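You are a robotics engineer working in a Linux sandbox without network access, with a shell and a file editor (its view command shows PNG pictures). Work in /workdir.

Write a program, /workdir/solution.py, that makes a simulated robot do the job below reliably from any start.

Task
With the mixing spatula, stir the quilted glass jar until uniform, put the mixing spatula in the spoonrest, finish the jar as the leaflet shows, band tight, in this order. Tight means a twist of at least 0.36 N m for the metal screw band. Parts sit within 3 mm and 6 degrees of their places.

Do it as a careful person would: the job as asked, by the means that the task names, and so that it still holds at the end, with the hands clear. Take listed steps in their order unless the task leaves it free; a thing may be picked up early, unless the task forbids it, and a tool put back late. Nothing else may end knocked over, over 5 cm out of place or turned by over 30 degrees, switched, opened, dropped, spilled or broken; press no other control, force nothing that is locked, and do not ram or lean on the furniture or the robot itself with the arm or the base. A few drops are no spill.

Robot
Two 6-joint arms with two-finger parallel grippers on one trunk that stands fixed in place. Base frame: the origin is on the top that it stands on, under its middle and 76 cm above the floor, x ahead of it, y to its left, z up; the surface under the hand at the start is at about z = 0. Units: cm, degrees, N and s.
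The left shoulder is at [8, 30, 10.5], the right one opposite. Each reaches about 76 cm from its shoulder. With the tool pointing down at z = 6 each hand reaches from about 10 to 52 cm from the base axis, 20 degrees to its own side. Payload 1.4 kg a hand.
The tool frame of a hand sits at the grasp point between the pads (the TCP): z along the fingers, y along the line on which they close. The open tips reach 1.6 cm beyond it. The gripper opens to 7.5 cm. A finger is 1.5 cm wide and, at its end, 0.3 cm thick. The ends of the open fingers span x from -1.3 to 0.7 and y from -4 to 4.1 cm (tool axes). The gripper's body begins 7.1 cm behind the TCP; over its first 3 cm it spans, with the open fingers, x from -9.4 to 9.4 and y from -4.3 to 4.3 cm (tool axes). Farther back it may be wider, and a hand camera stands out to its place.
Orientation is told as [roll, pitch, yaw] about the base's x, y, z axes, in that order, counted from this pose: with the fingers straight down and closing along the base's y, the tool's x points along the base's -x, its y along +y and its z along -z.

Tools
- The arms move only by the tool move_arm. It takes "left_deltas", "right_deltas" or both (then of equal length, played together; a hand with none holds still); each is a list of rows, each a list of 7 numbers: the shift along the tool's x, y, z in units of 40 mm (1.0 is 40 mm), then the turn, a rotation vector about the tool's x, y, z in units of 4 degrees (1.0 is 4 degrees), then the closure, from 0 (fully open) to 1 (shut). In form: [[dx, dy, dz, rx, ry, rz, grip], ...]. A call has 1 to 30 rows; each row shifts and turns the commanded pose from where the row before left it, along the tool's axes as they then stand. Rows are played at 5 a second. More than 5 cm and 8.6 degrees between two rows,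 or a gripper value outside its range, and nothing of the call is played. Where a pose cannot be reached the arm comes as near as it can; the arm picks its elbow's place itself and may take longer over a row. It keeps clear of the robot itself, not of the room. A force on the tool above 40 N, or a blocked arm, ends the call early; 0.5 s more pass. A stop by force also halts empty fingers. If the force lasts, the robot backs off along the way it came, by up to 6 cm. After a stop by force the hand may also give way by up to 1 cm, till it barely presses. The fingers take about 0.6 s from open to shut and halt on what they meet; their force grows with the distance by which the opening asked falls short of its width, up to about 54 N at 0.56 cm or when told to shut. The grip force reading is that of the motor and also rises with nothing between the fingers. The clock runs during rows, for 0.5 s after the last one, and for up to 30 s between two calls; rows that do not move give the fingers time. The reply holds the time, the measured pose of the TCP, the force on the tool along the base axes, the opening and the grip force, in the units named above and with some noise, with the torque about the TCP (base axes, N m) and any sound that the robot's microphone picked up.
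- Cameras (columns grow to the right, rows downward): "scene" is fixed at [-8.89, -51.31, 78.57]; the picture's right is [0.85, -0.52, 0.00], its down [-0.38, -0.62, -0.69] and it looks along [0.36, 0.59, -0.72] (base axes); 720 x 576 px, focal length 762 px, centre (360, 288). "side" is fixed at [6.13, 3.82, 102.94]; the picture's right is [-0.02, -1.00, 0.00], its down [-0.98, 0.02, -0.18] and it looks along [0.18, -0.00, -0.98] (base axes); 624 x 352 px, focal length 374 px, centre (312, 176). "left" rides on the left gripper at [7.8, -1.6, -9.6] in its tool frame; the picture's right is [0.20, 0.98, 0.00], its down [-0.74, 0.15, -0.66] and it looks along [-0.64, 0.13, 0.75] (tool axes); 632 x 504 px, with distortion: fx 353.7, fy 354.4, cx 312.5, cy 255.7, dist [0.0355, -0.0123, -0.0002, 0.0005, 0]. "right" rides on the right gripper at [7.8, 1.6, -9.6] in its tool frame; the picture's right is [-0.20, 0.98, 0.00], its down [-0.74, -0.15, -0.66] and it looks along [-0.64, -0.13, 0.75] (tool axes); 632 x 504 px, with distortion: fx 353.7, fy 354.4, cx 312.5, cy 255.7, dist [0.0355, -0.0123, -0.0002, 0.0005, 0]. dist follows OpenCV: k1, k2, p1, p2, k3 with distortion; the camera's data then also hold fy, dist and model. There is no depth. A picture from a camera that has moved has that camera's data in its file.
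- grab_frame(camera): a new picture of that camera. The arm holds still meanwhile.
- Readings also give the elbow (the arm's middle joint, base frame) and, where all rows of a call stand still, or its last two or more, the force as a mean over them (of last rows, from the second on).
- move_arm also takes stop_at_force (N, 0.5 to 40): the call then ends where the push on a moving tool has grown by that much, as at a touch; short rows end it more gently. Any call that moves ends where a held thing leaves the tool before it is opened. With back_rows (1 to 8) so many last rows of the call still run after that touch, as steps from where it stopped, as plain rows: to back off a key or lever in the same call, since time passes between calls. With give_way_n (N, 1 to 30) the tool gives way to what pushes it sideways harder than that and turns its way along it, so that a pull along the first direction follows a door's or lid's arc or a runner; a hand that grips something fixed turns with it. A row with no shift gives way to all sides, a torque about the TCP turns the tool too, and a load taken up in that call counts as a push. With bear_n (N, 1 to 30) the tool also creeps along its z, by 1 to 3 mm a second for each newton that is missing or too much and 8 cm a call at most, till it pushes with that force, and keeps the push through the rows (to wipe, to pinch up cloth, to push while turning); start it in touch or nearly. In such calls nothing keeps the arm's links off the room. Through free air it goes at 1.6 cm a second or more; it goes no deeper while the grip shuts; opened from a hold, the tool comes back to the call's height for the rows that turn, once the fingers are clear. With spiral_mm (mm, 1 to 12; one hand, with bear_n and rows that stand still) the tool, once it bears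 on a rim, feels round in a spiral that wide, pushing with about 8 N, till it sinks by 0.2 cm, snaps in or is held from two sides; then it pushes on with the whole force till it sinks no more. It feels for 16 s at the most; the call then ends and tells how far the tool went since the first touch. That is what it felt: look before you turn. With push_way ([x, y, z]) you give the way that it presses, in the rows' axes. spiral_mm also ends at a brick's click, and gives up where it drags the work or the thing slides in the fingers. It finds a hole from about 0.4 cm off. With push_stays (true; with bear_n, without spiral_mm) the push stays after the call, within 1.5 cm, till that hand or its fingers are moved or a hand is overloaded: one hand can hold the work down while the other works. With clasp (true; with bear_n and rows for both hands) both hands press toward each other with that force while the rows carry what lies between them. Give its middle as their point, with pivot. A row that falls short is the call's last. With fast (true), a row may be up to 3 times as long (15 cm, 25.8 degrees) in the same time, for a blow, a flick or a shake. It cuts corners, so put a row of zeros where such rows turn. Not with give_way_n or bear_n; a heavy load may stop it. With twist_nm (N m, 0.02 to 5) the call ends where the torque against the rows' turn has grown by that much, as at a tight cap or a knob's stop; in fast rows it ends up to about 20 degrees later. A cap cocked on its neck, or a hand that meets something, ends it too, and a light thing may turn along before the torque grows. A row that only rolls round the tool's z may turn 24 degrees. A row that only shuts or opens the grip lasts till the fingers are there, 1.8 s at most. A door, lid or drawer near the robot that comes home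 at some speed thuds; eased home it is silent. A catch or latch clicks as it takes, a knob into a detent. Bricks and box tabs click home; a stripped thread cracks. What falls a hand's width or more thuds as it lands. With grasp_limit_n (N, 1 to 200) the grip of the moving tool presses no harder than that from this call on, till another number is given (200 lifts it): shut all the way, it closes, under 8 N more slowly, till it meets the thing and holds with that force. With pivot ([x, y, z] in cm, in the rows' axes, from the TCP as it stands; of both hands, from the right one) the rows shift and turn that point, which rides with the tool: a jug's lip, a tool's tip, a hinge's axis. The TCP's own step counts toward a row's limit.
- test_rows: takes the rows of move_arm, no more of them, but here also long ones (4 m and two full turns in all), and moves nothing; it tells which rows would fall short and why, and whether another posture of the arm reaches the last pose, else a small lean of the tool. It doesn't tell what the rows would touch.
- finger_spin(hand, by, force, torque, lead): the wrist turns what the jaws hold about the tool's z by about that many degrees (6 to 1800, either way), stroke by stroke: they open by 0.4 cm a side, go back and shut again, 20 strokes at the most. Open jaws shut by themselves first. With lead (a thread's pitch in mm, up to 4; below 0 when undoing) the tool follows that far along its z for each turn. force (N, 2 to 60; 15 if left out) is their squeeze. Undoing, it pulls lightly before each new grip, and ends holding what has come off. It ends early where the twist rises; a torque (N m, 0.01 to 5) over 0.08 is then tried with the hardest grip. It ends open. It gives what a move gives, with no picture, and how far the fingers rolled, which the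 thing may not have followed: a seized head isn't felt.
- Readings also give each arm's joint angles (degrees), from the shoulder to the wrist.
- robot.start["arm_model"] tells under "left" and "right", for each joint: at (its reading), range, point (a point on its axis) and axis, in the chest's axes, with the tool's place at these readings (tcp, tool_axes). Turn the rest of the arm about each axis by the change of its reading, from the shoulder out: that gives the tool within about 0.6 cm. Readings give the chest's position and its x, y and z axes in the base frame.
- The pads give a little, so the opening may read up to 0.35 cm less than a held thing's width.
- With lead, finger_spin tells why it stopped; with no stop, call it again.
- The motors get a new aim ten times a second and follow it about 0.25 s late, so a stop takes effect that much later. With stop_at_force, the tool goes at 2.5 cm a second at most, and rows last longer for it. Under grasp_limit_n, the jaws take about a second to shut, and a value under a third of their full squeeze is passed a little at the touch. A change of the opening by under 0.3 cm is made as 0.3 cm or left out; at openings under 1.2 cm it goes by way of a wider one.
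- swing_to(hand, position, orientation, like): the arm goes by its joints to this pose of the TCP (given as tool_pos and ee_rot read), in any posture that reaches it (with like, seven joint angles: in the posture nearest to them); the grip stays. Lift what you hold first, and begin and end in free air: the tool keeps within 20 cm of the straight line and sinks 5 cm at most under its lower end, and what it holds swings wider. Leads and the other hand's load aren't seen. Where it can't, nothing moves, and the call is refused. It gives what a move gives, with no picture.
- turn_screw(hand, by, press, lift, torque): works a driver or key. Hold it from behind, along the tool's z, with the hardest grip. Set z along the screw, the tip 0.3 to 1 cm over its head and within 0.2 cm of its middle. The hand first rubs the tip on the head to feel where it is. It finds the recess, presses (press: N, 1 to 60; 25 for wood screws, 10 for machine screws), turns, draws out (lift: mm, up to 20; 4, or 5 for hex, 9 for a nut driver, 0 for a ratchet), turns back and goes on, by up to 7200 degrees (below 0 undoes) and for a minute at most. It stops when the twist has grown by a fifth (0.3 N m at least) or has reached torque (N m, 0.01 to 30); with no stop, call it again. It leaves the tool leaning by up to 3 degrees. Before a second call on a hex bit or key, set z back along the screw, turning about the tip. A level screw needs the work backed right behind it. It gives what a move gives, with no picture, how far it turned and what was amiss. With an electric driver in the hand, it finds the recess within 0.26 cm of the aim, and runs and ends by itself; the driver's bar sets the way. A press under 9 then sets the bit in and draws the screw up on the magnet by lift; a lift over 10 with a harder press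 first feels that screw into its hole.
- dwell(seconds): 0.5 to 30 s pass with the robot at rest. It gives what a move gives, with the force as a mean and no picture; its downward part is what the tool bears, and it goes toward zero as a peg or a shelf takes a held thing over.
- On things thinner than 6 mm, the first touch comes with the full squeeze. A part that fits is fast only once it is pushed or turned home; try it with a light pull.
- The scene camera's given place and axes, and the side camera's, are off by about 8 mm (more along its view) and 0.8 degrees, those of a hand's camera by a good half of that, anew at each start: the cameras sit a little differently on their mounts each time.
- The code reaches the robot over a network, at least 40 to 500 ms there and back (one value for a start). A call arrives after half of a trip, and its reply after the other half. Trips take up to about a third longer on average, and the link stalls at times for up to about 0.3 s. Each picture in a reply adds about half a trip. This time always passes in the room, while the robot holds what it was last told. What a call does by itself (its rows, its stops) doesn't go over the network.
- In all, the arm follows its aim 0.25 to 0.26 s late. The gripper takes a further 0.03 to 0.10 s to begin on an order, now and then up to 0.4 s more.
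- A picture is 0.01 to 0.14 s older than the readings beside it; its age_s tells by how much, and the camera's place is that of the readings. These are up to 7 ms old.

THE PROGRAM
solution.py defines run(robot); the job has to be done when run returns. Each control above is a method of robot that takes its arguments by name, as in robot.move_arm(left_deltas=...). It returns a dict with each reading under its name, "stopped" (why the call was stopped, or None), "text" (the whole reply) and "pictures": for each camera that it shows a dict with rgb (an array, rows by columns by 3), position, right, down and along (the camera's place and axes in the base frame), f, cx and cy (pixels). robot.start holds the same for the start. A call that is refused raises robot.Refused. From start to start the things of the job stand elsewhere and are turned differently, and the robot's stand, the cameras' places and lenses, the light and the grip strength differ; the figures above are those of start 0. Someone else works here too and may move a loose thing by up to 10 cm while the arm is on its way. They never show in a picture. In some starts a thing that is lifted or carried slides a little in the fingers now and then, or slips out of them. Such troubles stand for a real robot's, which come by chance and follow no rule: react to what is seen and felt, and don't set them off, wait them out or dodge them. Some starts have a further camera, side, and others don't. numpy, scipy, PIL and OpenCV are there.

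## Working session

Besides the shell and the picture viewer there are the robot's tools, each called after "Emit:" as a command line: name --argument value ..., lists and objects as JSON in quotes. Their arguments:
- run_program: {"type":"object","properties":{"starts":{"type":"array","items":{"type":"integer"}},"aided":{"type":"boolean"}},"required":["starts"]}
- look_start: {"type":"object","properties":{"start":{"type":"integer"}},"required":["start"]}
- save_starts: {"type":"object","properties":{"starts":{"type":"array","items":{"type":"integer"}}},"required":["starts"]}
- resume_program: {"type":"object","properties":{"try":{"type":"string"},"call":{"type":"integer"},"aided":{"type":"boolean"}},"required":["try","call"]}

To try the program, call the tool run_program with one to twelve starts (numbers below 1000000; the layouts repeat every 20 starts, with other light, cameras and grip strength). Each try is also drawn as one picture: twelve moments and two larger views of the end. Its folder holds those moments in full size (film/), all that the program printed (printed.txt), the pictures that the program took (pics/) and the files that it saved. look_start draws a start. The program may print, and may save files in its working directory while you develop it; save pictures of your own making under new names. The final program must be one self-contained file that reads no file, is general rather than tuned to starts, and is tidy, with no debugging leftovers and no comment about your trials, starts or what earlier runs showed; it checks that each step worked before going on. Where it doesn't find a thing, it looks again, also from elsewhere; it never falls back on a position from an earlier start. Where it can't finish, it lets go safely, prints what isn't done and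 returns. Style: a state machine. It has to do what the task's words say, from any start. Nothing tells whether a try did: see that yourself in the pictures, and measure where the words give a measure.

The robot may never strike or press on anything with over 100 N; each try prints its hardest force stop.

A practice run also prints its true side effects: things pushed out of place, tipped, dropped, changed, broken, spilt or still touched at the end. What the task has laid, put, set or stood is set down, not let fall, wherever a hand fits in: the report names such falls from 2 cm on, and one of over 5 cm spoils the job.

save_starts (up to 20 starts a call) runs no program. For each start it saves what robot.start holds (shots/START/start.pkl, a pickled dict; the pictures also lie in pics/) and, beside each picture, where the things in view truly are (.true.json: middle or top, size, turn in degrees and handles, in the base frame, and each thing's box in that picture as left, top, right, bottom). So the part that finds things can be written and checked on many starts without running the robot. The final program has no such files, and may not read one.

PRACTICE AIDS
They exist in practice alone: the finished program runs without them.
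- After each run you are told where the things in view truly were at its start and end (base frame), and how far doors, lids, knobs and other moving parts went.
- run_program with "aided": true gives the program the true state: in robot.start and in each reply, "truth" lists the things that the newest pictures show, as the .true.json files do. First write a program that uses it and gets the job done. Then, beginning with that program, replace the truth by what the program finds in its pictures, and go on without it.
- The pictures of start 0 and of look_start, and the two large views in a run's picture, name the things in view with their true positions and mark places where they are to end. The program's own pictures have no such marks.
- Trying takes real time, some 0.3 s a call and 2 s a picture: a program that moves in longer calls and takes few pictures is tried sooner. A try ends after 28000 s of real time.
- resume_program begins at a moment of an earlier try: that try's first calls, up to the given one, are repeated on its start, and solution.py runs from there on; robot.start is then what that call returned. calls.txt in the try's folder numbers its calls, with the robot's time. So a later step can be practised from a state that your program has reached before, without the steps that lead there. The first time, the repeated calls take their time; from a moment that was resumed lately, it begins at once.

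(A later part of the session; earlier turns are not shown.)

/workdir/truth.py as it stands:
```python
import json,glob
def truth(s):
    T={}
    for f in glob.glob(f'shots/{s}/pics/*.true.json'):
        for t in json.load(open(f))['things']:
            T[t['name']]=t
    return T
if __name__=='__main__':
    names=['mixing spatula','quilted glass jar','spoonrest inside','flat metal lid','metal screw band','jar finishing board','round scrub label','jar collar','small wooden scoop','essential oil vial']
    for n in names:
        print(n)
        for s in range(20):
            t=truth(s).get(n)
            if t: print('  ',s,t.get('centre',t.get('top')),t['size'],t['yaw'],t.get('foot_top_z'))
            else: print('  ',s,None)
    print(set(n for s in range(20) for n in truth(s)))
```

View /workdir/tmp/a.png

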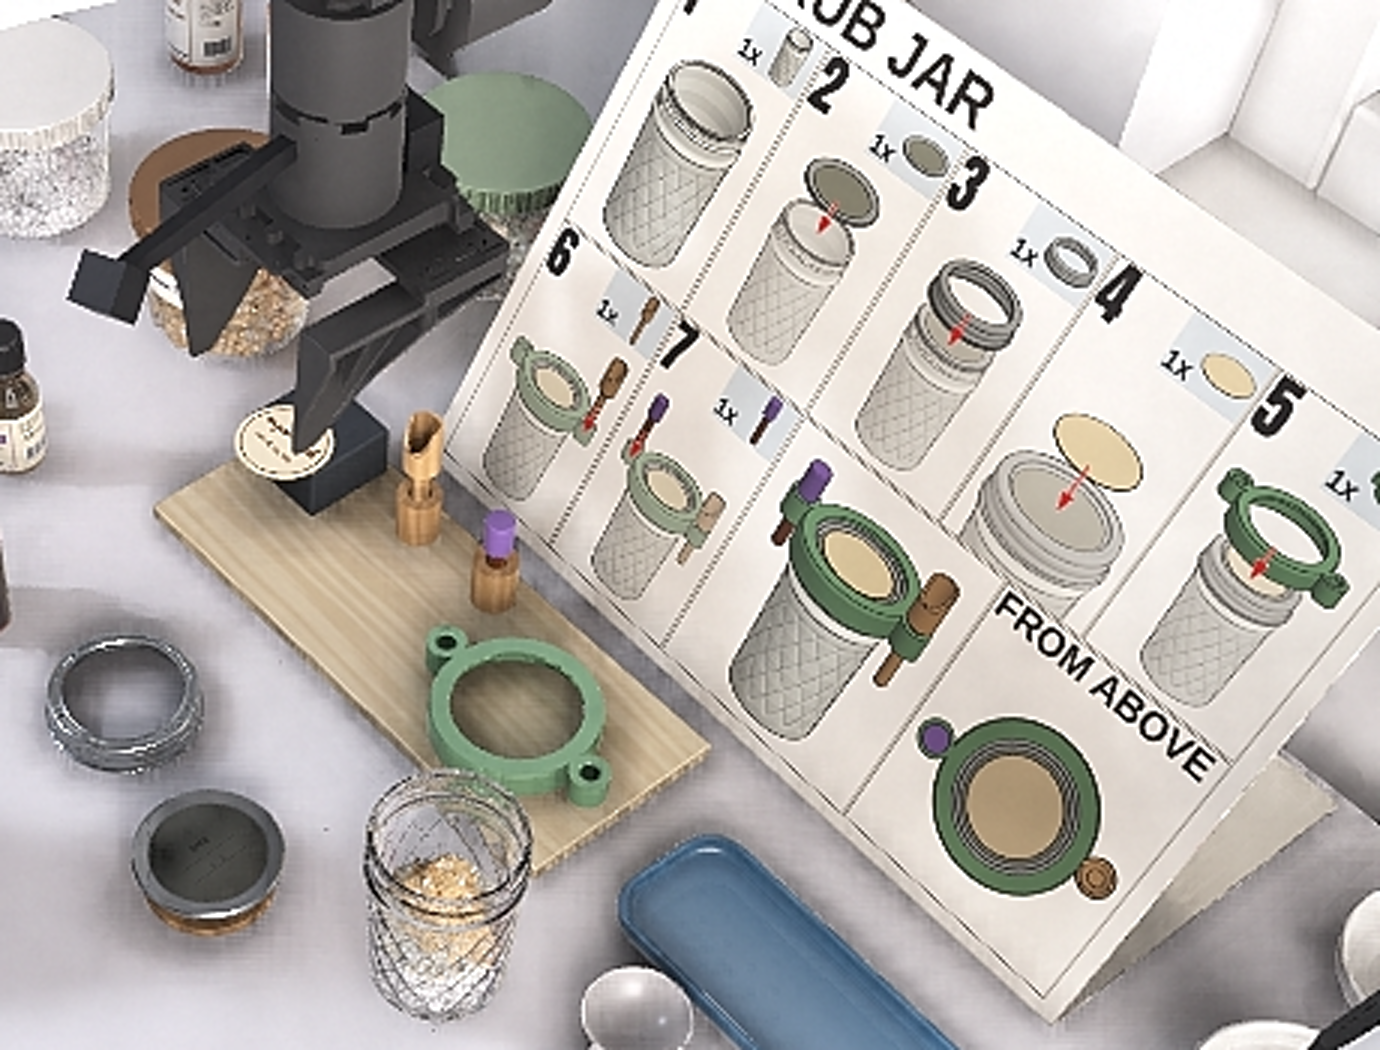

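```bash
cd /workdir && cat > solution.py <<'E'
import numpy as np, os, time, sys
def run(robot):
    print(os.getcwd(), os.listdir('.'), sys.version, [a for a in dir(robot) if not a.startswith('_')])
    print(robot.start.keys())
    def show(r,t0):
        print('real',round(time.time()-t0,2), 'pics',list(r.get('pictures',{}).keys()), [k for k in r]); print(r['text'])
    t0=time.time(); r=robot.move_arm(left_deltas=[[0,0,-0.5,0,0,0,0]]*5); show(r,t0)
    t0=time.time(); r=robot.move_arm(left_deltas=[[0,0,0,0,0,0,0]]*2); show(r,t0)
    t0=time.time(); r=robot.move_arm(left_deltas=[[0,0,0,0,0,0,0]]*2); show(r,t0)
    for i in range(6):
        r=robot.move_arm(left_deltas=[[0.05,0,0,0,0,0,0]]*1); print(r['t'],r['left_tool_pos'],r['left_ee_rot'],r['left_joint angles'])
    for i in range(6):
        r=robot.move_arm(left_deltas=[[-0.05,0,0,0,0,0,0]]*1); print(r['t'],r['left_tool_pos'],r['left_ee_rot'],r['left_joint angles'])
    t0=time.time(); r=robot.grab_frame(camera='left'); show(r,t0)
    t0=time.time(); r=robot.test_rows(left_deltas=[[2,0,0,0,0,0,0],[0,0,0,0,0,40,0]]); show(r,t0)
    t0=time.time(); r=robot.dwell(seconds=0.5); show(r,t0)
    t0=time.time(); r=robot.swing_to(hand='left',position=[30,15,22],orientation=[0,-40,0]); show(r,t0)
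    t0=time.time(); r=robot.grab_frame(camera='left'); show(r,t0)
    t0=time.time(); r=robot.grab_frame(camera='scene'); show(r,t0)
E
```

```text
(no output)
```

Emit:
run_program --starts '[8]' --aided true

```text
start 8: the program ran to its end; ended at 21 s after 21 calls; force stops 0; side effects: none; picture: runs/002_start8/film.png
truly, at the start (base frame, cm): mixing spatula middle [24.7, -13.4, 0.3], turned -8.0 degrees; quilted glass jar middle [31.1, 5.1, 5.1], turned -90.0 degrees; spoonrest inside top [42.0, -7.5, 0.4], turned -90.0 degrees; flat metal lid middle [26.0, 14.8, 2.1], turned -86.0 degrees; round scrub label middle [42.6, 30.9, 3.9], turned -88.0 degrees; jar collar middle [41.9, 12.6, 1.7], turned -88.0 degrees; small wooden scoop middle [46.0, 24.6, 4.5], turned -88.0 degrees; essential oil vial middle [46.1, 19.1, 3.6], turned -88.0 degrees; metal screw band middle [28.5, 24.9, 0.8], turned -60.0 degrees; jar finishing board middle [42.5, 20.0, 2.0], turned -88.0 degrees; lid middle [33.5, 41.5, 7.5], turned -80.0 degrees; vanilla cap middle [26.0, 34.5, 9.8], turned -78.0 degrees; medium measuring spoon middle [30.9, -25.0, 0.6], turned 7.0 degrees; small measuring spoon middle [29.1, -29.9, 0.5], turned -2.0 degrees; lavender oil bottle middle [33.5, 41.5, 4.0], turned -80.0 degrees; vanilla extract bottle middle [26.0, 34.5, 5.1], turned -78.0 degrees
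truly, at the end (base frame, cm): mixing spatula middle [24.7, -13.4, 0.3], turned -8.0 degrees; quilted glass jar middle [31.1, 5.1, 5.1], turned -90.0 degrees; spoonrest inside top [42.0, -7.5, 0.4], turned -90.0 degrees; flat metal lid middle [26.0, 14.8, 2.1], turned -86.0 degrees; round scrub label middle [42.6, 30.9, 3.9], turned -88.0 degrees; jar collar middle [41.9, 12.6, 1.7], turned -88.0 degrees; small wooden scoop middle [46.0, 24.6, 4.5], turned -88.0 degrees; essential oil vial middle [46.1, 19.1, 3.6], turned -88.0 degrees; metal screw band middle [28.5, 24.9, 0.8], turned -60.0 degrees; medium measuring spoon middle [30.9, -25.0, 0.6], turned 7.0 degrees; small measuring spoon middle [29.1, -29.9, 0.5], turned -2.0 degrees; ramekin middle [51.5, -23.0, 2.3], turned -90.0 degrees; wooden lid rest middle [26.0, 14.8, 1.0], turned -86.0 degrees; vanilla cap middle [26.0, 34.5, 9.8], turned -78.0 degrees; face cloth middle [54.4, -44.4, 0.3], its own corners [[38.9, -28.6, 0.3], [38.6, -58.8, 0.3], [69.0, -59.6, 0.3], [69.2, -29.4, 0.3]], 100% lying open; kitchen scale middle [27.5, -47.5, 0.9], turned -90.0 degrees
hort by 0.1 cm and 32.0 degrees; no clear posture reaches the last pose from here)
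real 1.15 pics [] ['stopped', 'text', 't', 'left_tool_pos', 'left_ee_rot', 'left_wrist_force', 'left_mean force', 'left_wrist_torque', 'left_grip_width', 'left_grip_force', 'left_joint angles', 'left_elbow', 'right_tool_pos', 'right_ee_rot', 'right_wrist_force', 'right_mean force', 'right_wrist_torque', 'right_grip_width', 'right_grip_force', 'right_joint angles', 'right_elbow', 'chest position', 'chest axes', 'truth', 'pictures']
t: 18.6
left_tool_pos: [39.56, 29.49, 15.05]
left_ee_rot: [-0.5, 0.3, 0.1]
left_wrist_force: [-1.3, -0.5, -0.3]
left_mean force: [-1.52, -0.13, -1.19]
left_wrist_torque: [0.04, -0.03, 0.0]
left_grip_width: 7.51
left_grip_force: 0.0
left_joint angles: [0.5, 25.4, 0.0, 67.6, 87.3, 89.4, 0.6]
left_elbow: [19.3, 29.9, 34.4]
right_tool_pos: [39.8, -29.49, 11.94]
right_ee_rot: [0.6, 1.6, 0.1]
right_wrist_force: [0.2, -0.6, 1.0]
right_mean force: [-0.24, -0.28, -0.17]
right_wrist_torque: [0.02, 0.01, -0.02]
right_grip_width: 7.51
right_grip_force: 0.0
right_joint angles: [0.5, 26.3, 0.0, 73.7, 81.6, 89.4, 0.4]
right_elbow: [19.68, -29.93, 34.2]
chest position: [-0.01, 0.01, 10.5]
chest axes: [[1.0, 0.0, 0.0], [0.0, 1.0, 0.0], [0.0, 0.0, 1.0]]
real 1.38 pics [] ['stopped', 'text', 't', 'left_tool_pos', 'left_ee_rot', 'left_wrist_force', 'left_wrist_torque', 'left_grip_width', 'left_grip_force', 'left_joint angles', 'left_elbow', 'right_tool_pos', 'right_ee_rot', 'right_wrist_force', 'right_wrist_torque', 'right_grip_width', 'right_grip_force', 'right_joint angles', 'right_elbow', 'chest position', 'chest axes', 'truth', 'pictures']
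t: 20.1
left_tool_pos: [30.02, 14.96, 22.16]
left_ee_rot: [-0.2, -39.5, -0.1]
left_wrist_force: [0.1, 0.3, 1.5]
left_wrist_torque: [0.0, 0.02, -0.03]
left_grip_width: 7.51
left_grip_force: 0.0
left_joint angles: [41.6, -15.9, 0.0, 100.7, 63.4, 114.8, 34.3]
left_elbow: [2.11, 33.49, 35.9]
right_tool_pos: [39.8, -29.49, 11.94]
right_ee_rot: [0.6, 1.6, 0.1]
right_wrist_force: [-0.3, 1.1, 0.3]
right_wrist_torque: [0.0, -0.03, 0.01]
right_grip_width: 7.51
right_grip_force: 0.0
right_joint angles: [0.5, 26.3, 0.0, 73.7, 81.6, 89.4, 0.4]
right_elbow: [19.68, -29.93, 34.2]
chest position: [-0.01, 0.01, 10.5]
chest axes: [[1.0, 0.0001, 0.0], [-0.0001, 1.0, 0.0], [0.0, 0.0, 1.0]]
real 0.93 pics ['left'] ['stopped', 'text', 'taken', 'truth', 'pictures']
taken
real 0.91 pics ['scene'] ['stopped', 'text', 'taken', 'truth', 'pictures']
taken
```

```bash
cd /workdir; ls -R runs | head -50; cat runs/002_start8/calls.txt | cut -c1-200; grep -v '^right_\|^chest' runs/002_start8/printed.txt | cut -c1-400 | head -90
```

```text
runs:
002_start8

runs/002_start8:
calls.txt
film
film.png
pics
printed.txt
solution.py

runs/002_start8/film:
00_0s.png
01_0s.png
02_6s.png
03_6s.png
04_11s.png
05_11s.png
06_16s.png
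07_16s.png
08_21s.png
09_21s.png
10_21s.png
11_21s.png

runs/002_start8/pics:
000_left.json
000_left.png
000_right.json
000_right.png
000_scene.json
000_scene.png
000_side.json
000_side.png
019_left.json
019_left.png
023_left.json
023_left.png
024_scene.json
024_scene.png
1 1.1 s move_arm
2 2.4 s move_arm
3 3.7 s move_arm
4 4.7 s move_arm
5 5.7 s move_arm
6 6.9 s move_arm
7 8.0 s move_arm
8 9.0 s move_arm
9 10.1 s move_arm
10 11.1 s move_arm
11 12.2 s move_arm
12 13.2 s move_arm
13 14.2 s move_arm
14 15.4 s move_arm
15 16.4 s move_arm
16 16.8 s grab_frame
17 17.3 s test_rows
18 18.6 s dwell
19 20.1 s swing_to
20 20.5 s grab_frame
21 21.0 s grab_frame
/workdir/runs/002_start8 ['.link', 'solution.py', 'printed.txt', 'pics'] 3.13.15 (main, Aug  5 2026, 12:25:43) [GCC 15.3.0] ['Refused', 'start']
dict_keys(['stopped', 'text', 't', 'left_tool_pos', 'left_ee_rot', 'left_wrist_force', 'left_wrist_torque', 'left_grip_width', 'left_grip_force', 'left_joint angles', 'left_elbow', 'right_tool_pos', 'right_ee_rot', 'right_wrist_force', 'right_wrist_torque', 'right_grip_width', 'right_grip_force', 'right_joint angles', 'right_elbow', 'chest position', 'chest axes', 'truth', 'pictures', 'arm_model']
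real 1.16 pics [] ['stopped', 'text', 't', 'left_tool_pos', 'left_ee_rot', 'left_wrist_force', 'left_wrist_torque', 'left_grip_width', 'left_grip_force', 'left_joint angles', 'left_elbow', 'left hand out of reach, approached as far as the arm can', 'right_tool_pos', 'right_ee_rot', 'right_wrist_force', 'right_wrist_torque', 'right_grip_width', 'right_grip_force', 'right_joint angles', 'right_elbow
t: 1.1
left_tool_pos: [39.64, 29.49, 15.0]
left_ee_rot: [-0.5, 0.5, 0.1]
left_wrist_force: [-2.0, 0.1, -1.5]
left_wrist_torque: [0.04, -0.01, -0.06]
left_grip_width: 7.51
left_grip_force: 0.0
left_joint angles: [0.5, 25.8, 0.0, 67.1, 87.6, 89.5, 0.6]
left_elbow: [19.5, 29.89, 34.31]
left hand out of reach, approached as far as the arm can: row 2 (row 2: joint 4 at its end (1 is at the shoulder); short by 0.4 cm and 0.0 degrees)
left joints allow a turn about the tool's z of: [120.0, -120.0]
real 1.08 pics [] ['stopped', 'text', 't', 'left_tool_pos', 'left_ee_rot', 'left_wrist_force', 'left_mean force', 'left_wrist_torque', 'left_grip_width', 'left_grip_force', 'left_joint angles', 'left_elbow', 'right_tool_pos', 'right_ee_rot', 'right_wrist_force', 'right_mean force', 'right_wrist_torque', 'right_grip_width', 'right_grip_force', 'right_joint angles', 'right_elbow', "left joints allow
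t: 2.4
left_tool_pos: [39.65, 29.5, 15.01]
left_ee_rot: [-0.5, 0.5, 0.1]
left_wrist_force: [-2.7, -0.1, -1.3]
left_mean force: [-1.83, -0.25, -0.88]
left_wrist_torque: [0.02, -0.03, 0.03]
left_grip_width: 7.51
left_grip_force: 0.1
left_joint angles: [0.5, 25.8, 0.0, 67.1, 87.6, 89.5, 0.6]
left_elbow: [19.5, 29.89, 34.31]
left joints allow a turn about the tool's z of: [120.0, -120.0]
real 1.14 pics [] ['stopped', 'text', 't', 'left_tool_pos', 'left_ee_rot', 'left_wrist_force', 'left_mean force', 'left_wrist_torque', 'left_grip_width', 'left_grip_force', 'left_joint angles', 'left_elbow', 'right_tool_pos', 'right_ee_rot', 'right_wrist_force', 'right_mean force', 'right_wrist_torque', 'right_grip_width', 'right_grip_force', 'right_joint angles', 'right_elbow', "left joints allow
t: 3.7
left_tool_pos: [39.66, 29.5, 15.02]
left_ee_rot: [-0.5, 0.5, 0.1]
left_wrist_force: [-2.1, 0.0, -1.4]
left_mean force: [-1.92, 0.06, -0.83]
left_wrist_torque: [0.0, -0.02, -0.04]
left_grip_width: 7.51
left_grip_force: 0.0
left_joint angles: [0.5, 25.8, 0.0, 67.1, 87.6, 89.5, 0.6]
left_elbow: [19.5, 29.89, 34.31]
left joints allow a turn about the tool's z of: [120.0, -120.0]
4.7 [39.68, 29.51, 15.03] [-0.5, 0.4, 0.1] [0.5, 25.8, 0.0, 67.1, 87.5, 89.5, 0.6]
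5.7 [39.5, 29.43, 14.83] [-0.6, 0.9, 0.0] [0.6, 25.7, 0.0, 67.8, 87.4, 89.4, 0.6]
6.9 [39.14, 29.5, 14.62] [-0.5, 1.7, 0.1] [0.5, 25.5, 0.0, 68.8, 87.4, 89.4, 0.6]
8.0 [38.91, 29.51, 14.63] [-0.5, 1.6, 0.1] [0.5, 24.9, 0.0, 69.6, 87.1, 89.4, 0.6]
9.0 [38.72, 29.51, 14.64] [-0.5, 1.6, 0.1] [0.5, 24.4, 0.0, 70.3, 87.0, 89.4, 0.6]
10.1 [38.52, 29.5, 14.72] [-0.5, 1.6, 0.1] [0.5, 23.8, 0.0, 70.9, 86.8, 89.4, 0.6]
11.1 [38.5, 29.48, 14.72] [-0.5, 1.6, 0.1] [0.5, 23.9, 0.0, 70.9, 86.9, 89.4, 0.6]
12.2 [38.65, 29.53, 14.8] [-0.5, 1.3, 0.1] [0.5, 23.9, 0.0, 70.5, 86.9, 89.4, 0.6]
13.2 [38.85, 29.51, 14.96] [-0.5, 0.8, 0.1] [0.5, 23.9, 0.0, 70.0, 86.9, 89.4, 0.6]
14.2 [39.07, 29.51, 15.06] [-0.5, 0.5, 0.1] [0.5, 24.3, 0.0, 69.2, 87.0, 89.4, 0.6]
15.4 [39.32, 29.48, 15.05] [-0.5, 0.4, 0.1] [0.5, 24.8, 0.0, 68.5, 87.1, 89.4, 0.6]
16.4 [39.55, 29.49, 15.04] [-0.5, 0.4, 0.1] [0.5, 25.4, 0.0, 67.6, 87.4, 89.4, 0.6]
real 1.05 pics ['left'] ['stopped', 'text', 'taken', 'truth', 'pictures']
taken
real 0.5 pics [] ['stopped', 'text', 'left hand would fall short', 'truth', 'pictures']
left hand would fall short: row 2 (row 2: joint 6 at its end (1 is at the shoulder); short by 0.1 cm and 32.0 degrees; no clear posture reaches the last pose from here)
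real 1.15 pics [] ['stopped', 'text', 't', 'left_tool_pos', 'left_ee_rot', 'left_wrist_force', 'left_mean force', 'left_wrist_torque', 'left_grip_width', 'left_grip_force', 'left_joint angles', 'left_elbow', 'right_tool_pos', 'right_ee_rot', 'right_wrist_force', 'right_mean force', 'right_wrist_torque', 'right_grip_width', 'right_grip_force', 'right_joint angles', 'right_elbow', 'chest position', 
t: 18.6
left_tool_pos: [39.56, 29.49, 15.05]
left_ee_rot: [-0.5, 0.3, 0.1]
left_wrist_force: [-1.3, -0.5, -0.3]
left_mean force: [-1.52, -0.13, -1.19]
left_wrist_torque: [0.04, -0.03, 0.0]
left_grip_width: 7.51
left_grip_force: 0.0
left_joint angles: [0.5, 25.4, 0.0, 67.6, 87.3, 89.4, 0.6]
left_elbow: [19.3, 29.9, 34.4]
real 1.38 pics [] ['stopped', 'text', 't', 'left_tool_pos', 'left_ee_rot', 'left_wrist_force', 'left_wrist_torque', 'left_grip_width', 'left_grip_force', 'left_joint angles', 'left_elbow', 'right_tool_pos', 'right_ee_rot', 'right_wrist_force', 'right_wrist_torque', 'right_grip_width', 'right_grip_force', 'right_joint angles', 'right_elbow', 'chest position', 'chest axes', 'truth', 'pictures']
t: 20.1
left_tool_pos: [30.02, 14.96, 22.16]
left_ee_rot: [-0.2, -39.5, -0.1]
left_wrist_force: [0.1, 0.3, 1.5]
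left_wrist_torque: [0.0, 0.02, -0.03]
left_grip_width: 7.51
left_grip_force: 0.0
left_joint angles: [41.6, -15.9, 0.0, 100.7, 63.4, 114.8, 34.3]
left_elbow: [2.11, 33.49, 35.9]
real 0.93 pics ['left'] ['stopped', 'text', 'taken', 'truth', 'pictures']
taken
real 0.91 pics ['scene'] ['stopped', 'text', 'taken', 'truth', 'pictures']
taken
```

```bash
cd /workdir && cat > kin.py <<'E'
import numpy as np, pickle
from scipy.spatial.transform import Rotation as Rot
DOWN=np.diag([-1.,1.,-1.])
def rotv(v): return Rot.from_rotvec(np.asarray(v,float),degrees=True).as_matrix()
def rpy(r): return Rot.from_euler('xyz',r,degrees=True).as_matrix()@DOWN
def to_rpy(R): return Rot.from_matrix(R@DOWN).as_euler('xyz',degrees=True)
def logR(R): return Rot.from_matrix(R).as_rotvec(degrees=True)
J=[0,1,3,4,5,6]
def rod(a,t):
    t=np.radians(t);K=np.array([[0,-a[2],a[1]],[a[2],0,-a[0]],[-a[1],a[0],0]])
    return np.eye(3)+np.sin(t)*K+(1-np.cos(t))*K@K
class Chain:
    def __init__(s,start,side):
        m=start['arm_model'][side]; c=np.array(start['chest position'])
        s.q0=np.array(m['at'])[J]; s.lim=np.array(m['range'])[J]
        s.pt=np.array(m['point'])[J]+c; a=np.array(m['axis'])[J]; s.ax=a/np.linalg.norm(a,axis=1)[:,None]
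        s.p0=np.array(m['tcp'])+c; s.R0=Rot.from_matrix(np.array(m['tool_axes']).T).as_matrix()
    def fk(s,q,full=False):
        R=np.eye(3);t=np.zeros(3);P=[];A=[]
        for i in range(6):
            P.append(R@s.pt[i]+t);A.append(R@s.ax[i])
            Q=rod(s.ax[i],q[i]-s.q0[i]); t=t+R@(s.pt[i]-Q@s.pt[i]); R=R@Q
        p=R@s.p0+t;Rt=R@s.R0
        return (p,Rt,np.array(P),np.array(A)) if full else (p,Rt)
    def ik(s,p,R,q=None,clip=True):
        q=np.array(s.q0 if q is None else q,float)
        for it in range(100):
            pc,Rc,P,A=s.fk(q,True)
            e=np.r_[p-pc,np.radians(logR(R@Rc.T))*15]
            if np.linalg.norm(e)<1e-3: break
            Jm=np.vstack([np.cross(A,pc-P).T,A.T*15])
            dq=np.degrees(np.linalg.solve(Jm.T@Jm+0.3*np.eye(6),Jm.T@e))
            q=q+dq*min(1,15/np.abs(dq).max())
            if clip: q=np.clip(q,s.lim[:,0],s.lim[:,1])
        return q,np.linalg.norm(e)
    def margin(s,q): return np.minimum(q-s.lim[:,0],s.lim[:,1]-q)
def chains(s=0):
    st=pickle.load(open(f'/workdir/shots/{s}/start.pkl','rb'))
    return Chain(st,'left'),Chain(st,'right')
E
python3 -c "
from kin import *
np.set_printoptions(precision=2,suppress=True,linewidth=150)
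L,Rr=chains(8)
p,R=L.fk([41.6, -15.9, 100.7, 63.4, 114.8, 34.3]);print(p,to_rpy(R))
for s in [0,5,8]:
  for c in chains(s):
    p,R,P,A=c.fk([0,0,90,0,90,0],True);print(p,to_rpy(R),P.round(2).tolist(),A.round(2).tolist())
for name,c in (('L',L),('R',Rr)):
  for xy in [(31.1,5.1),(31.1,10),(31.1,0),(46.6,24),(46.6,18.5),(42,12),(22,15),(42,-7.5),(20,-15)]:
    out=[]
    for z in range(2,32,2):
        q,e=c.ik(np.r_[xy,z],DOWN,clip=False); out.append(int(c.margin(q).min()) if e<.01 else None)
    print(name,xy,out)
"

```

```text
[30.02 14.99 22.17] [ -0.18 -39.51  -0.07]
[56.55 29.99 38.49] [ 18.67 -89.99 -18.66] [[6.02, 29.99, 6.4], [8.02, 29.99, 10.49], [8.02, 29.99, 36.9], [32.52, 29.99, 42.89], [39.92, 29.99, 46.84], [43.45, 29.99, 42.89]] [[0.0, 0.0, -1.0], [-0.0, 1.0, 0.0], [-0.0, 1.0, -0.0], [-0.0, 1.0, -0.0], [0.0, -0.0, 1.0], [-1.0, -0.0, 0.0]]
[ 56.55 -30.02  38.5 ] [-160.    -89.99  159.99] [[6.02, -30.01, 6.4], [8.02, -30.01, 10.49], [8.02, -30.01, 36.89], [32.51, -30.01, 42.9], [39.91, -30.01, 46.85], [43.44, -30.01, 42.9]] [[0.0, 0.0, 1.0], [0.0, 1.0, 0.0], [0.0, 1.0, 0.0], [0.0, 1.0, 0.0], [0.0, -0.0, -1.0], [1.0, -0.0, 0.0]]
[56.53 30.01 38.49] [-20.87 -89.99  20.88] [[6.0, 30.0, 6.4], [8.0, 30.0, 10.49], [8.0, 30.0, 36.89], [32.5, 30.0, 42.89], [39.9, 30.0, 46.84], [43.43, 30.0, 42.89]] [[0.0, 0.0, -1.0], [-0.0, 1.0, 0.0], [-0.0, 1.0, -0.0], [-0.0, 1.0, -0.0], [0.0, -0.0, 1.0], [-1.0, -0.0, 0.0]]
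[ 56.52 -30.    38.5 ] [-66.27 -89.99  66.27] [[6.0, -30.0, 6.4], [8.0, -30.0, 10.49], [8.0, -29.99, 36.89], [32.5, -30.0, 42.89], [39.9, -30.0, 46.85], [43.43, -30.0, 42.9]] [[0.0, 0.0, 1.0], [0.0, 1.0, 0.0], [0.0, 1.0, 0.0], [0.0, 1.0, -0.0], [-0.0, -0.0, -1.0], [1.0, 0.0, -0.0]]
[56.52 30.01 38.5 ] [ 38.56 -90.   -38.56] [[5.99, 30.01, 6.41], [7.99, 30.01, 10.5], [7.99, 30.01, 36.9], [32.49, 30.01, 42.9], [39.9, 30.01, 46.85], [43.43, 30.01, 42.9]] [[0.0, 0.0, -1.0], [-0.0, 1.0, 0.0], [-0.0, 1.0, 0.0], [-0.0, 1.0, 0.0], [0.0, -0.0, 1.0], [-1.0, 0.0, 0.0]]
[ 56.53 -29.99  38.5 ] [ 17.96 -90.   -17.97] [[5.99, -29.99, 6.41], [7.99, -29.99, 10.5], [7.99, -29.99, 36.9], [32.49, -29.99, 42.91], [39.9, -29.99, 46.85], [43.43, -30.0, 42.9]] [[0.0, 0.0, 1.0], [0.0, 1.0, 0.0], [0.0, 1.0, 0.0], [0.0, 1.0, 0.0], [-0.0, -0.0, -1.0], [1.0, -0.0, -0.0]]
L (31.1, 5.1) [29, 25, 21, 16, 12, 7, 2, -2, -7, -14, -23, None, None, None, None]
L (31.1, 10) [32, 28, 23, 19, 15, 10, 5, 1, -3, -9, -15, -23, None, None, None]
L (31.1, 0) [25, 21, 16, 12, 7, 2, -2, -8, -17, None, None, None, None, None, None]
L (46.6, 24) [19, 15, 10, 6, 0, -5, -15, None, None, None, None, None, None, None, None]
L (46.6, 18.5) [17, 13, 8, 3, -2, -11, None, None, None, None, None, None, None, None, None]
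L (42, 12) [21, 17, 13, 8, 3, -1, -8, -19, None, None, None, None, None, None, None]
L (22, 15) [37, 32, 27, 22, 18, 13, 9, 4, 0, -4, -9, -14, -19, -25, -32]
L (42, -7.5) [None, None, None, None, None, None, None, None, None, None, None, None, None, None, None]
L (20, -15) [11, 6, 1, -7, None, None, None, None, None, None, None, None, None, None, None]
R (31.1, 5.1) [18, 14, 9, 4, 0, -7, None, None, None, None, None, None, None, None, None]
R (31.1, 10) [7, 1, -7, None, None, None, None, None, None, None, None, None, None, None, None]
R (31.1, 0) [25, 21, 16, 12, 7, 2, -2, -8, -17, None, None, None, None, None, None]
R (46.6, 24) [None, None, None, None, None, None, None, None, None, None, None, None, None, None, None]
R (46.6, 18.5) [None, None, None, None, None, None, None, None, None, None, None, None, None, None, None]
R (42, 12) [None, None, None, None, None, None, None, None, None, None, None, None, None, None, None]
R (22, 15) [8, 3, -3, None, None, None, None, None, None, None, None, None, None, None, None]
R (42, -7.5) [17, 13, 8, 3, -1, -9, None, None, None, None, None, None, None, None, None]
R (20, -15) [37, 32, 27, 22, 17, 13, 8, 4, 0, -4, -9, -14, -19, -25, -31]
```

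```bash
cd /workdir && python3 -c "
import cv2,numpy as np
a=cv2.imread('runs/002_start8/pics/023_left.png');b=cv2.imread('runs/002_start8/pics/024_scene.png');c=cv2.imread('runs/002_start8/film/11_21s.png');print(c.shape)
cv2.imwrite('tmp/a.png',np.hstack([cv2.resize(a,(722,576)),b]))
"; cat runs/002_start8/pics/023_left.json
```

```text
(400, 640, 3)
{"position": [17.78, 13.36, 24.58], "right": [-0.1515, 0.9801, -0.1287], "down": [0.1529, 0.1518, 0.9765], "along": [0.9766, 0.1282, -0.1728], "f": 353.7, "cx": 312.5, "cy": 255.7, "fy": 354.4, "dist": [0.0355, -0.0123, -0.0002, 0.0005, 0], "model": "radial", "age_s": 0.03}
```

View /workdir/tmp/a.png

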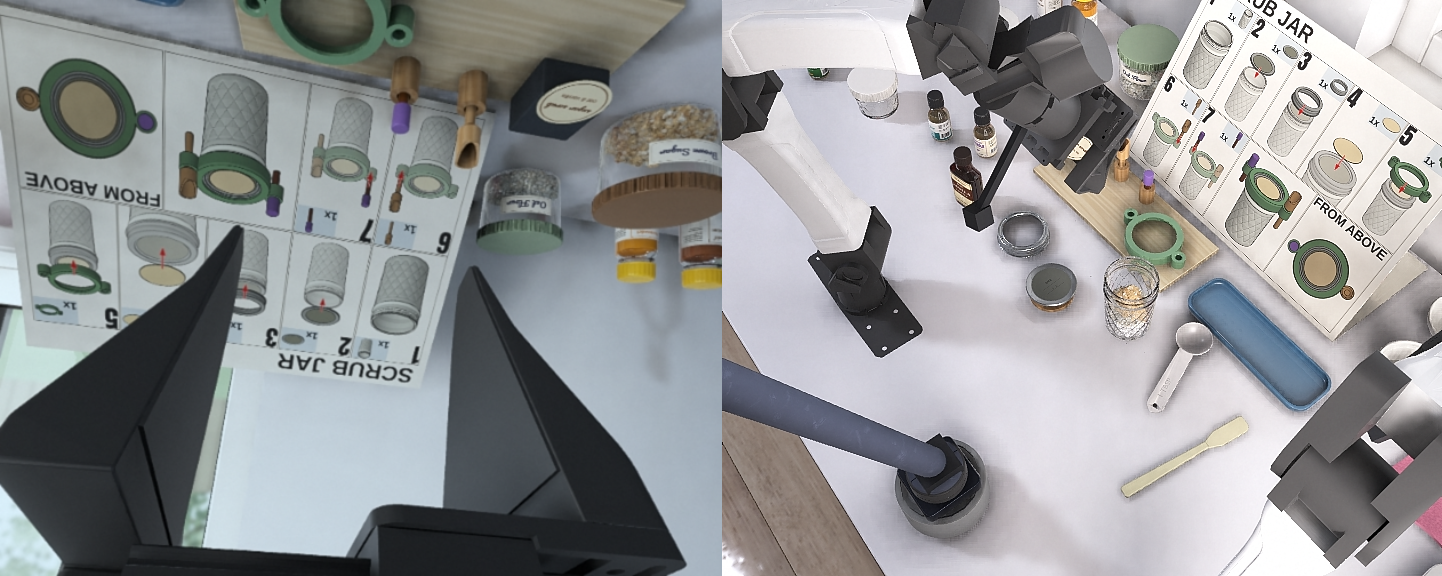

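View /workdir/runs/002_start8/film.png

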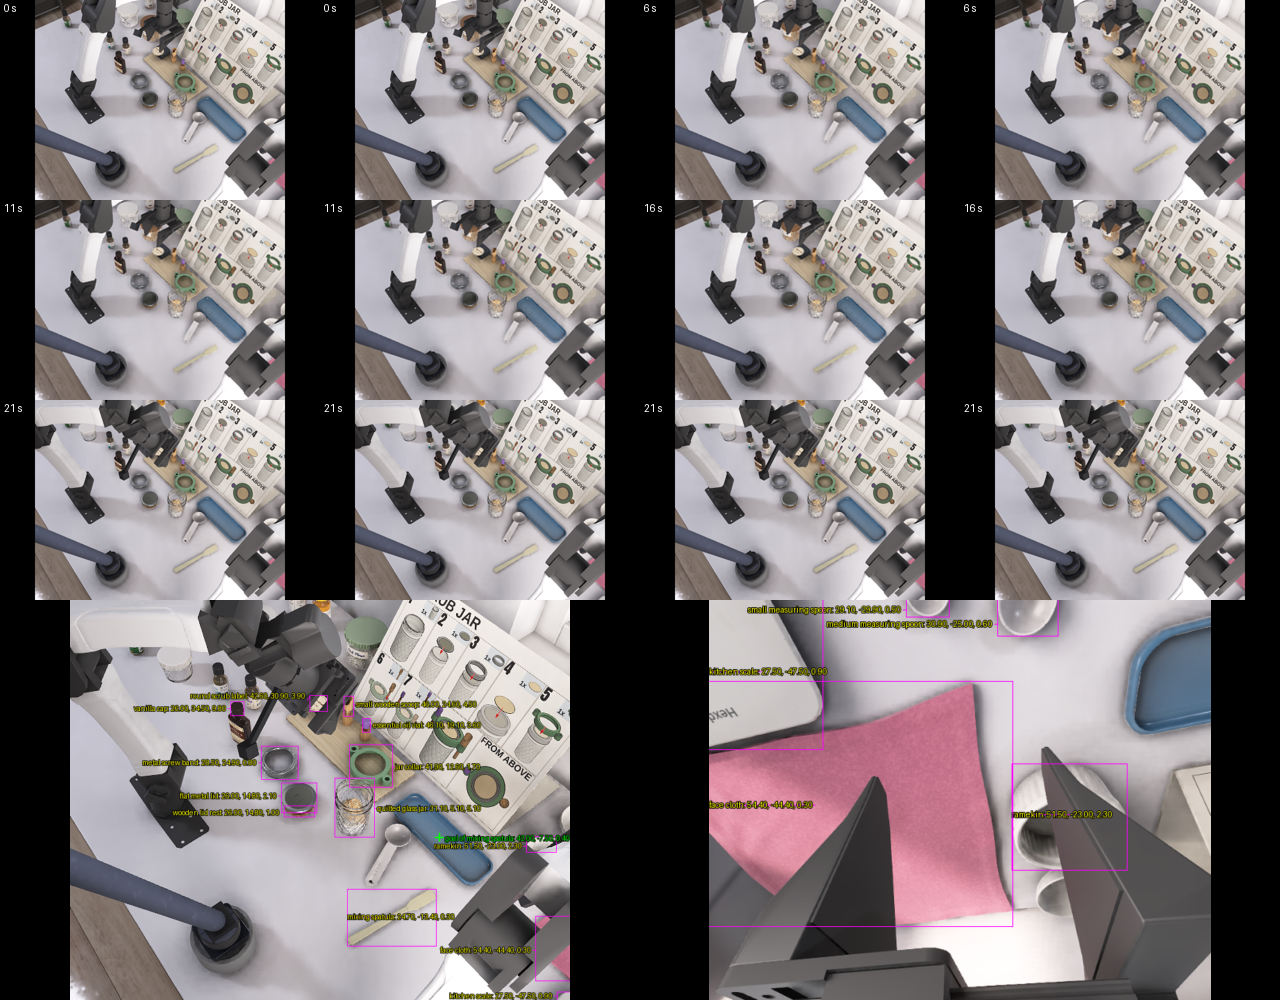

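```bash
cd /workdir
cat > lab.py <<'E'
import sys; sys.path.insert(0,'/workdir')
from kin import *
CAMP={'left':np.array([7.8,-1.6,-9.6]),'right':np.array([7.8,1.6,-9.6])}
CAMA={'left':np.array([-.64,.13,.75]),'right':np.array([-.64,-.13,.75])}
def sample_views(ch,side,n,seed,box):
    rng=np.random.default_rng(seed);out=[]
    while len(out)<n:
        q=rng.uniform([-10,-30,60,20,35,-105],[75,50,150,84,145,105])
        p,R,P,A=ch.fk(q,True)
        c=p+R@CAMP[side];a=R@CAMA[side]
        if a[2]>-0.45: continue
        g=c-a*c[2]/a[2]
        if not(box[0]<g[0]<box[1] and box[2]<g[1]<box[3]): continue
        pts=np.array([p+R@np.array(v) for v in [(0,4,1.6),(0,-4,1.6),(9.5,0,-9.6),(-9,6,-7),(-9,-6,-7)]])
        if pts[:,2].min()<14 or c[2]>36 or pts[:,0].max()>46 or pts[:,0].min()<14: continue
        if np.linalg.norm(c[:2]-P[0][:2])<17: continue
        out.append(q)
    order=[ch.q0]
    while out:
        i=int(np.argmin([np.abs(q-order[-1]).max() for q in out]));order.append(out.pop(i))
    return order[1:]
E
cat > solution.py <<'E'
import sys; sys.path.insert(0,'/workdir')
from lab import *
def run(robot):
    data=[]
    for side,n,box in (('left',45,(28,50,0,36)),('right',30,(28,50,-15,15))):
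        ch=Chain(robot.start,side)
        for i,q in enumerate(sample_views(ch,side,n,1,box)+[np.array([-5,0,90,70,90,0])]):
            p,R=ch.fk(q)
            try: r=robot.swing_to(hand=side,position=p.tolist(),orientation=to_rpy(R).tolist(),like=np.insert(q,2,0).tolist())
            except robot.Refused as e: print('refused',e); continue
            r=robot.dwell(seconds=0.5)
            g=robot.grab_frame(camera=side)
            d=dict(side=side,r=r,pic=g['pictures'][side],truth=g.get('truth'),q=q)
            if i%3==0: d['scene']=robot.grab_frame(camera='scene')['pictures']['scene']
            data.append(d)
            print(side,q.round(1),(np.array(r[side+'_joint angles'])[J]-q).round(1),r['stopped'])
    pickle.dump(dict(start=robot.start,data=data),open('data.pkl','wb'))
E
```

```text
(no output)
```

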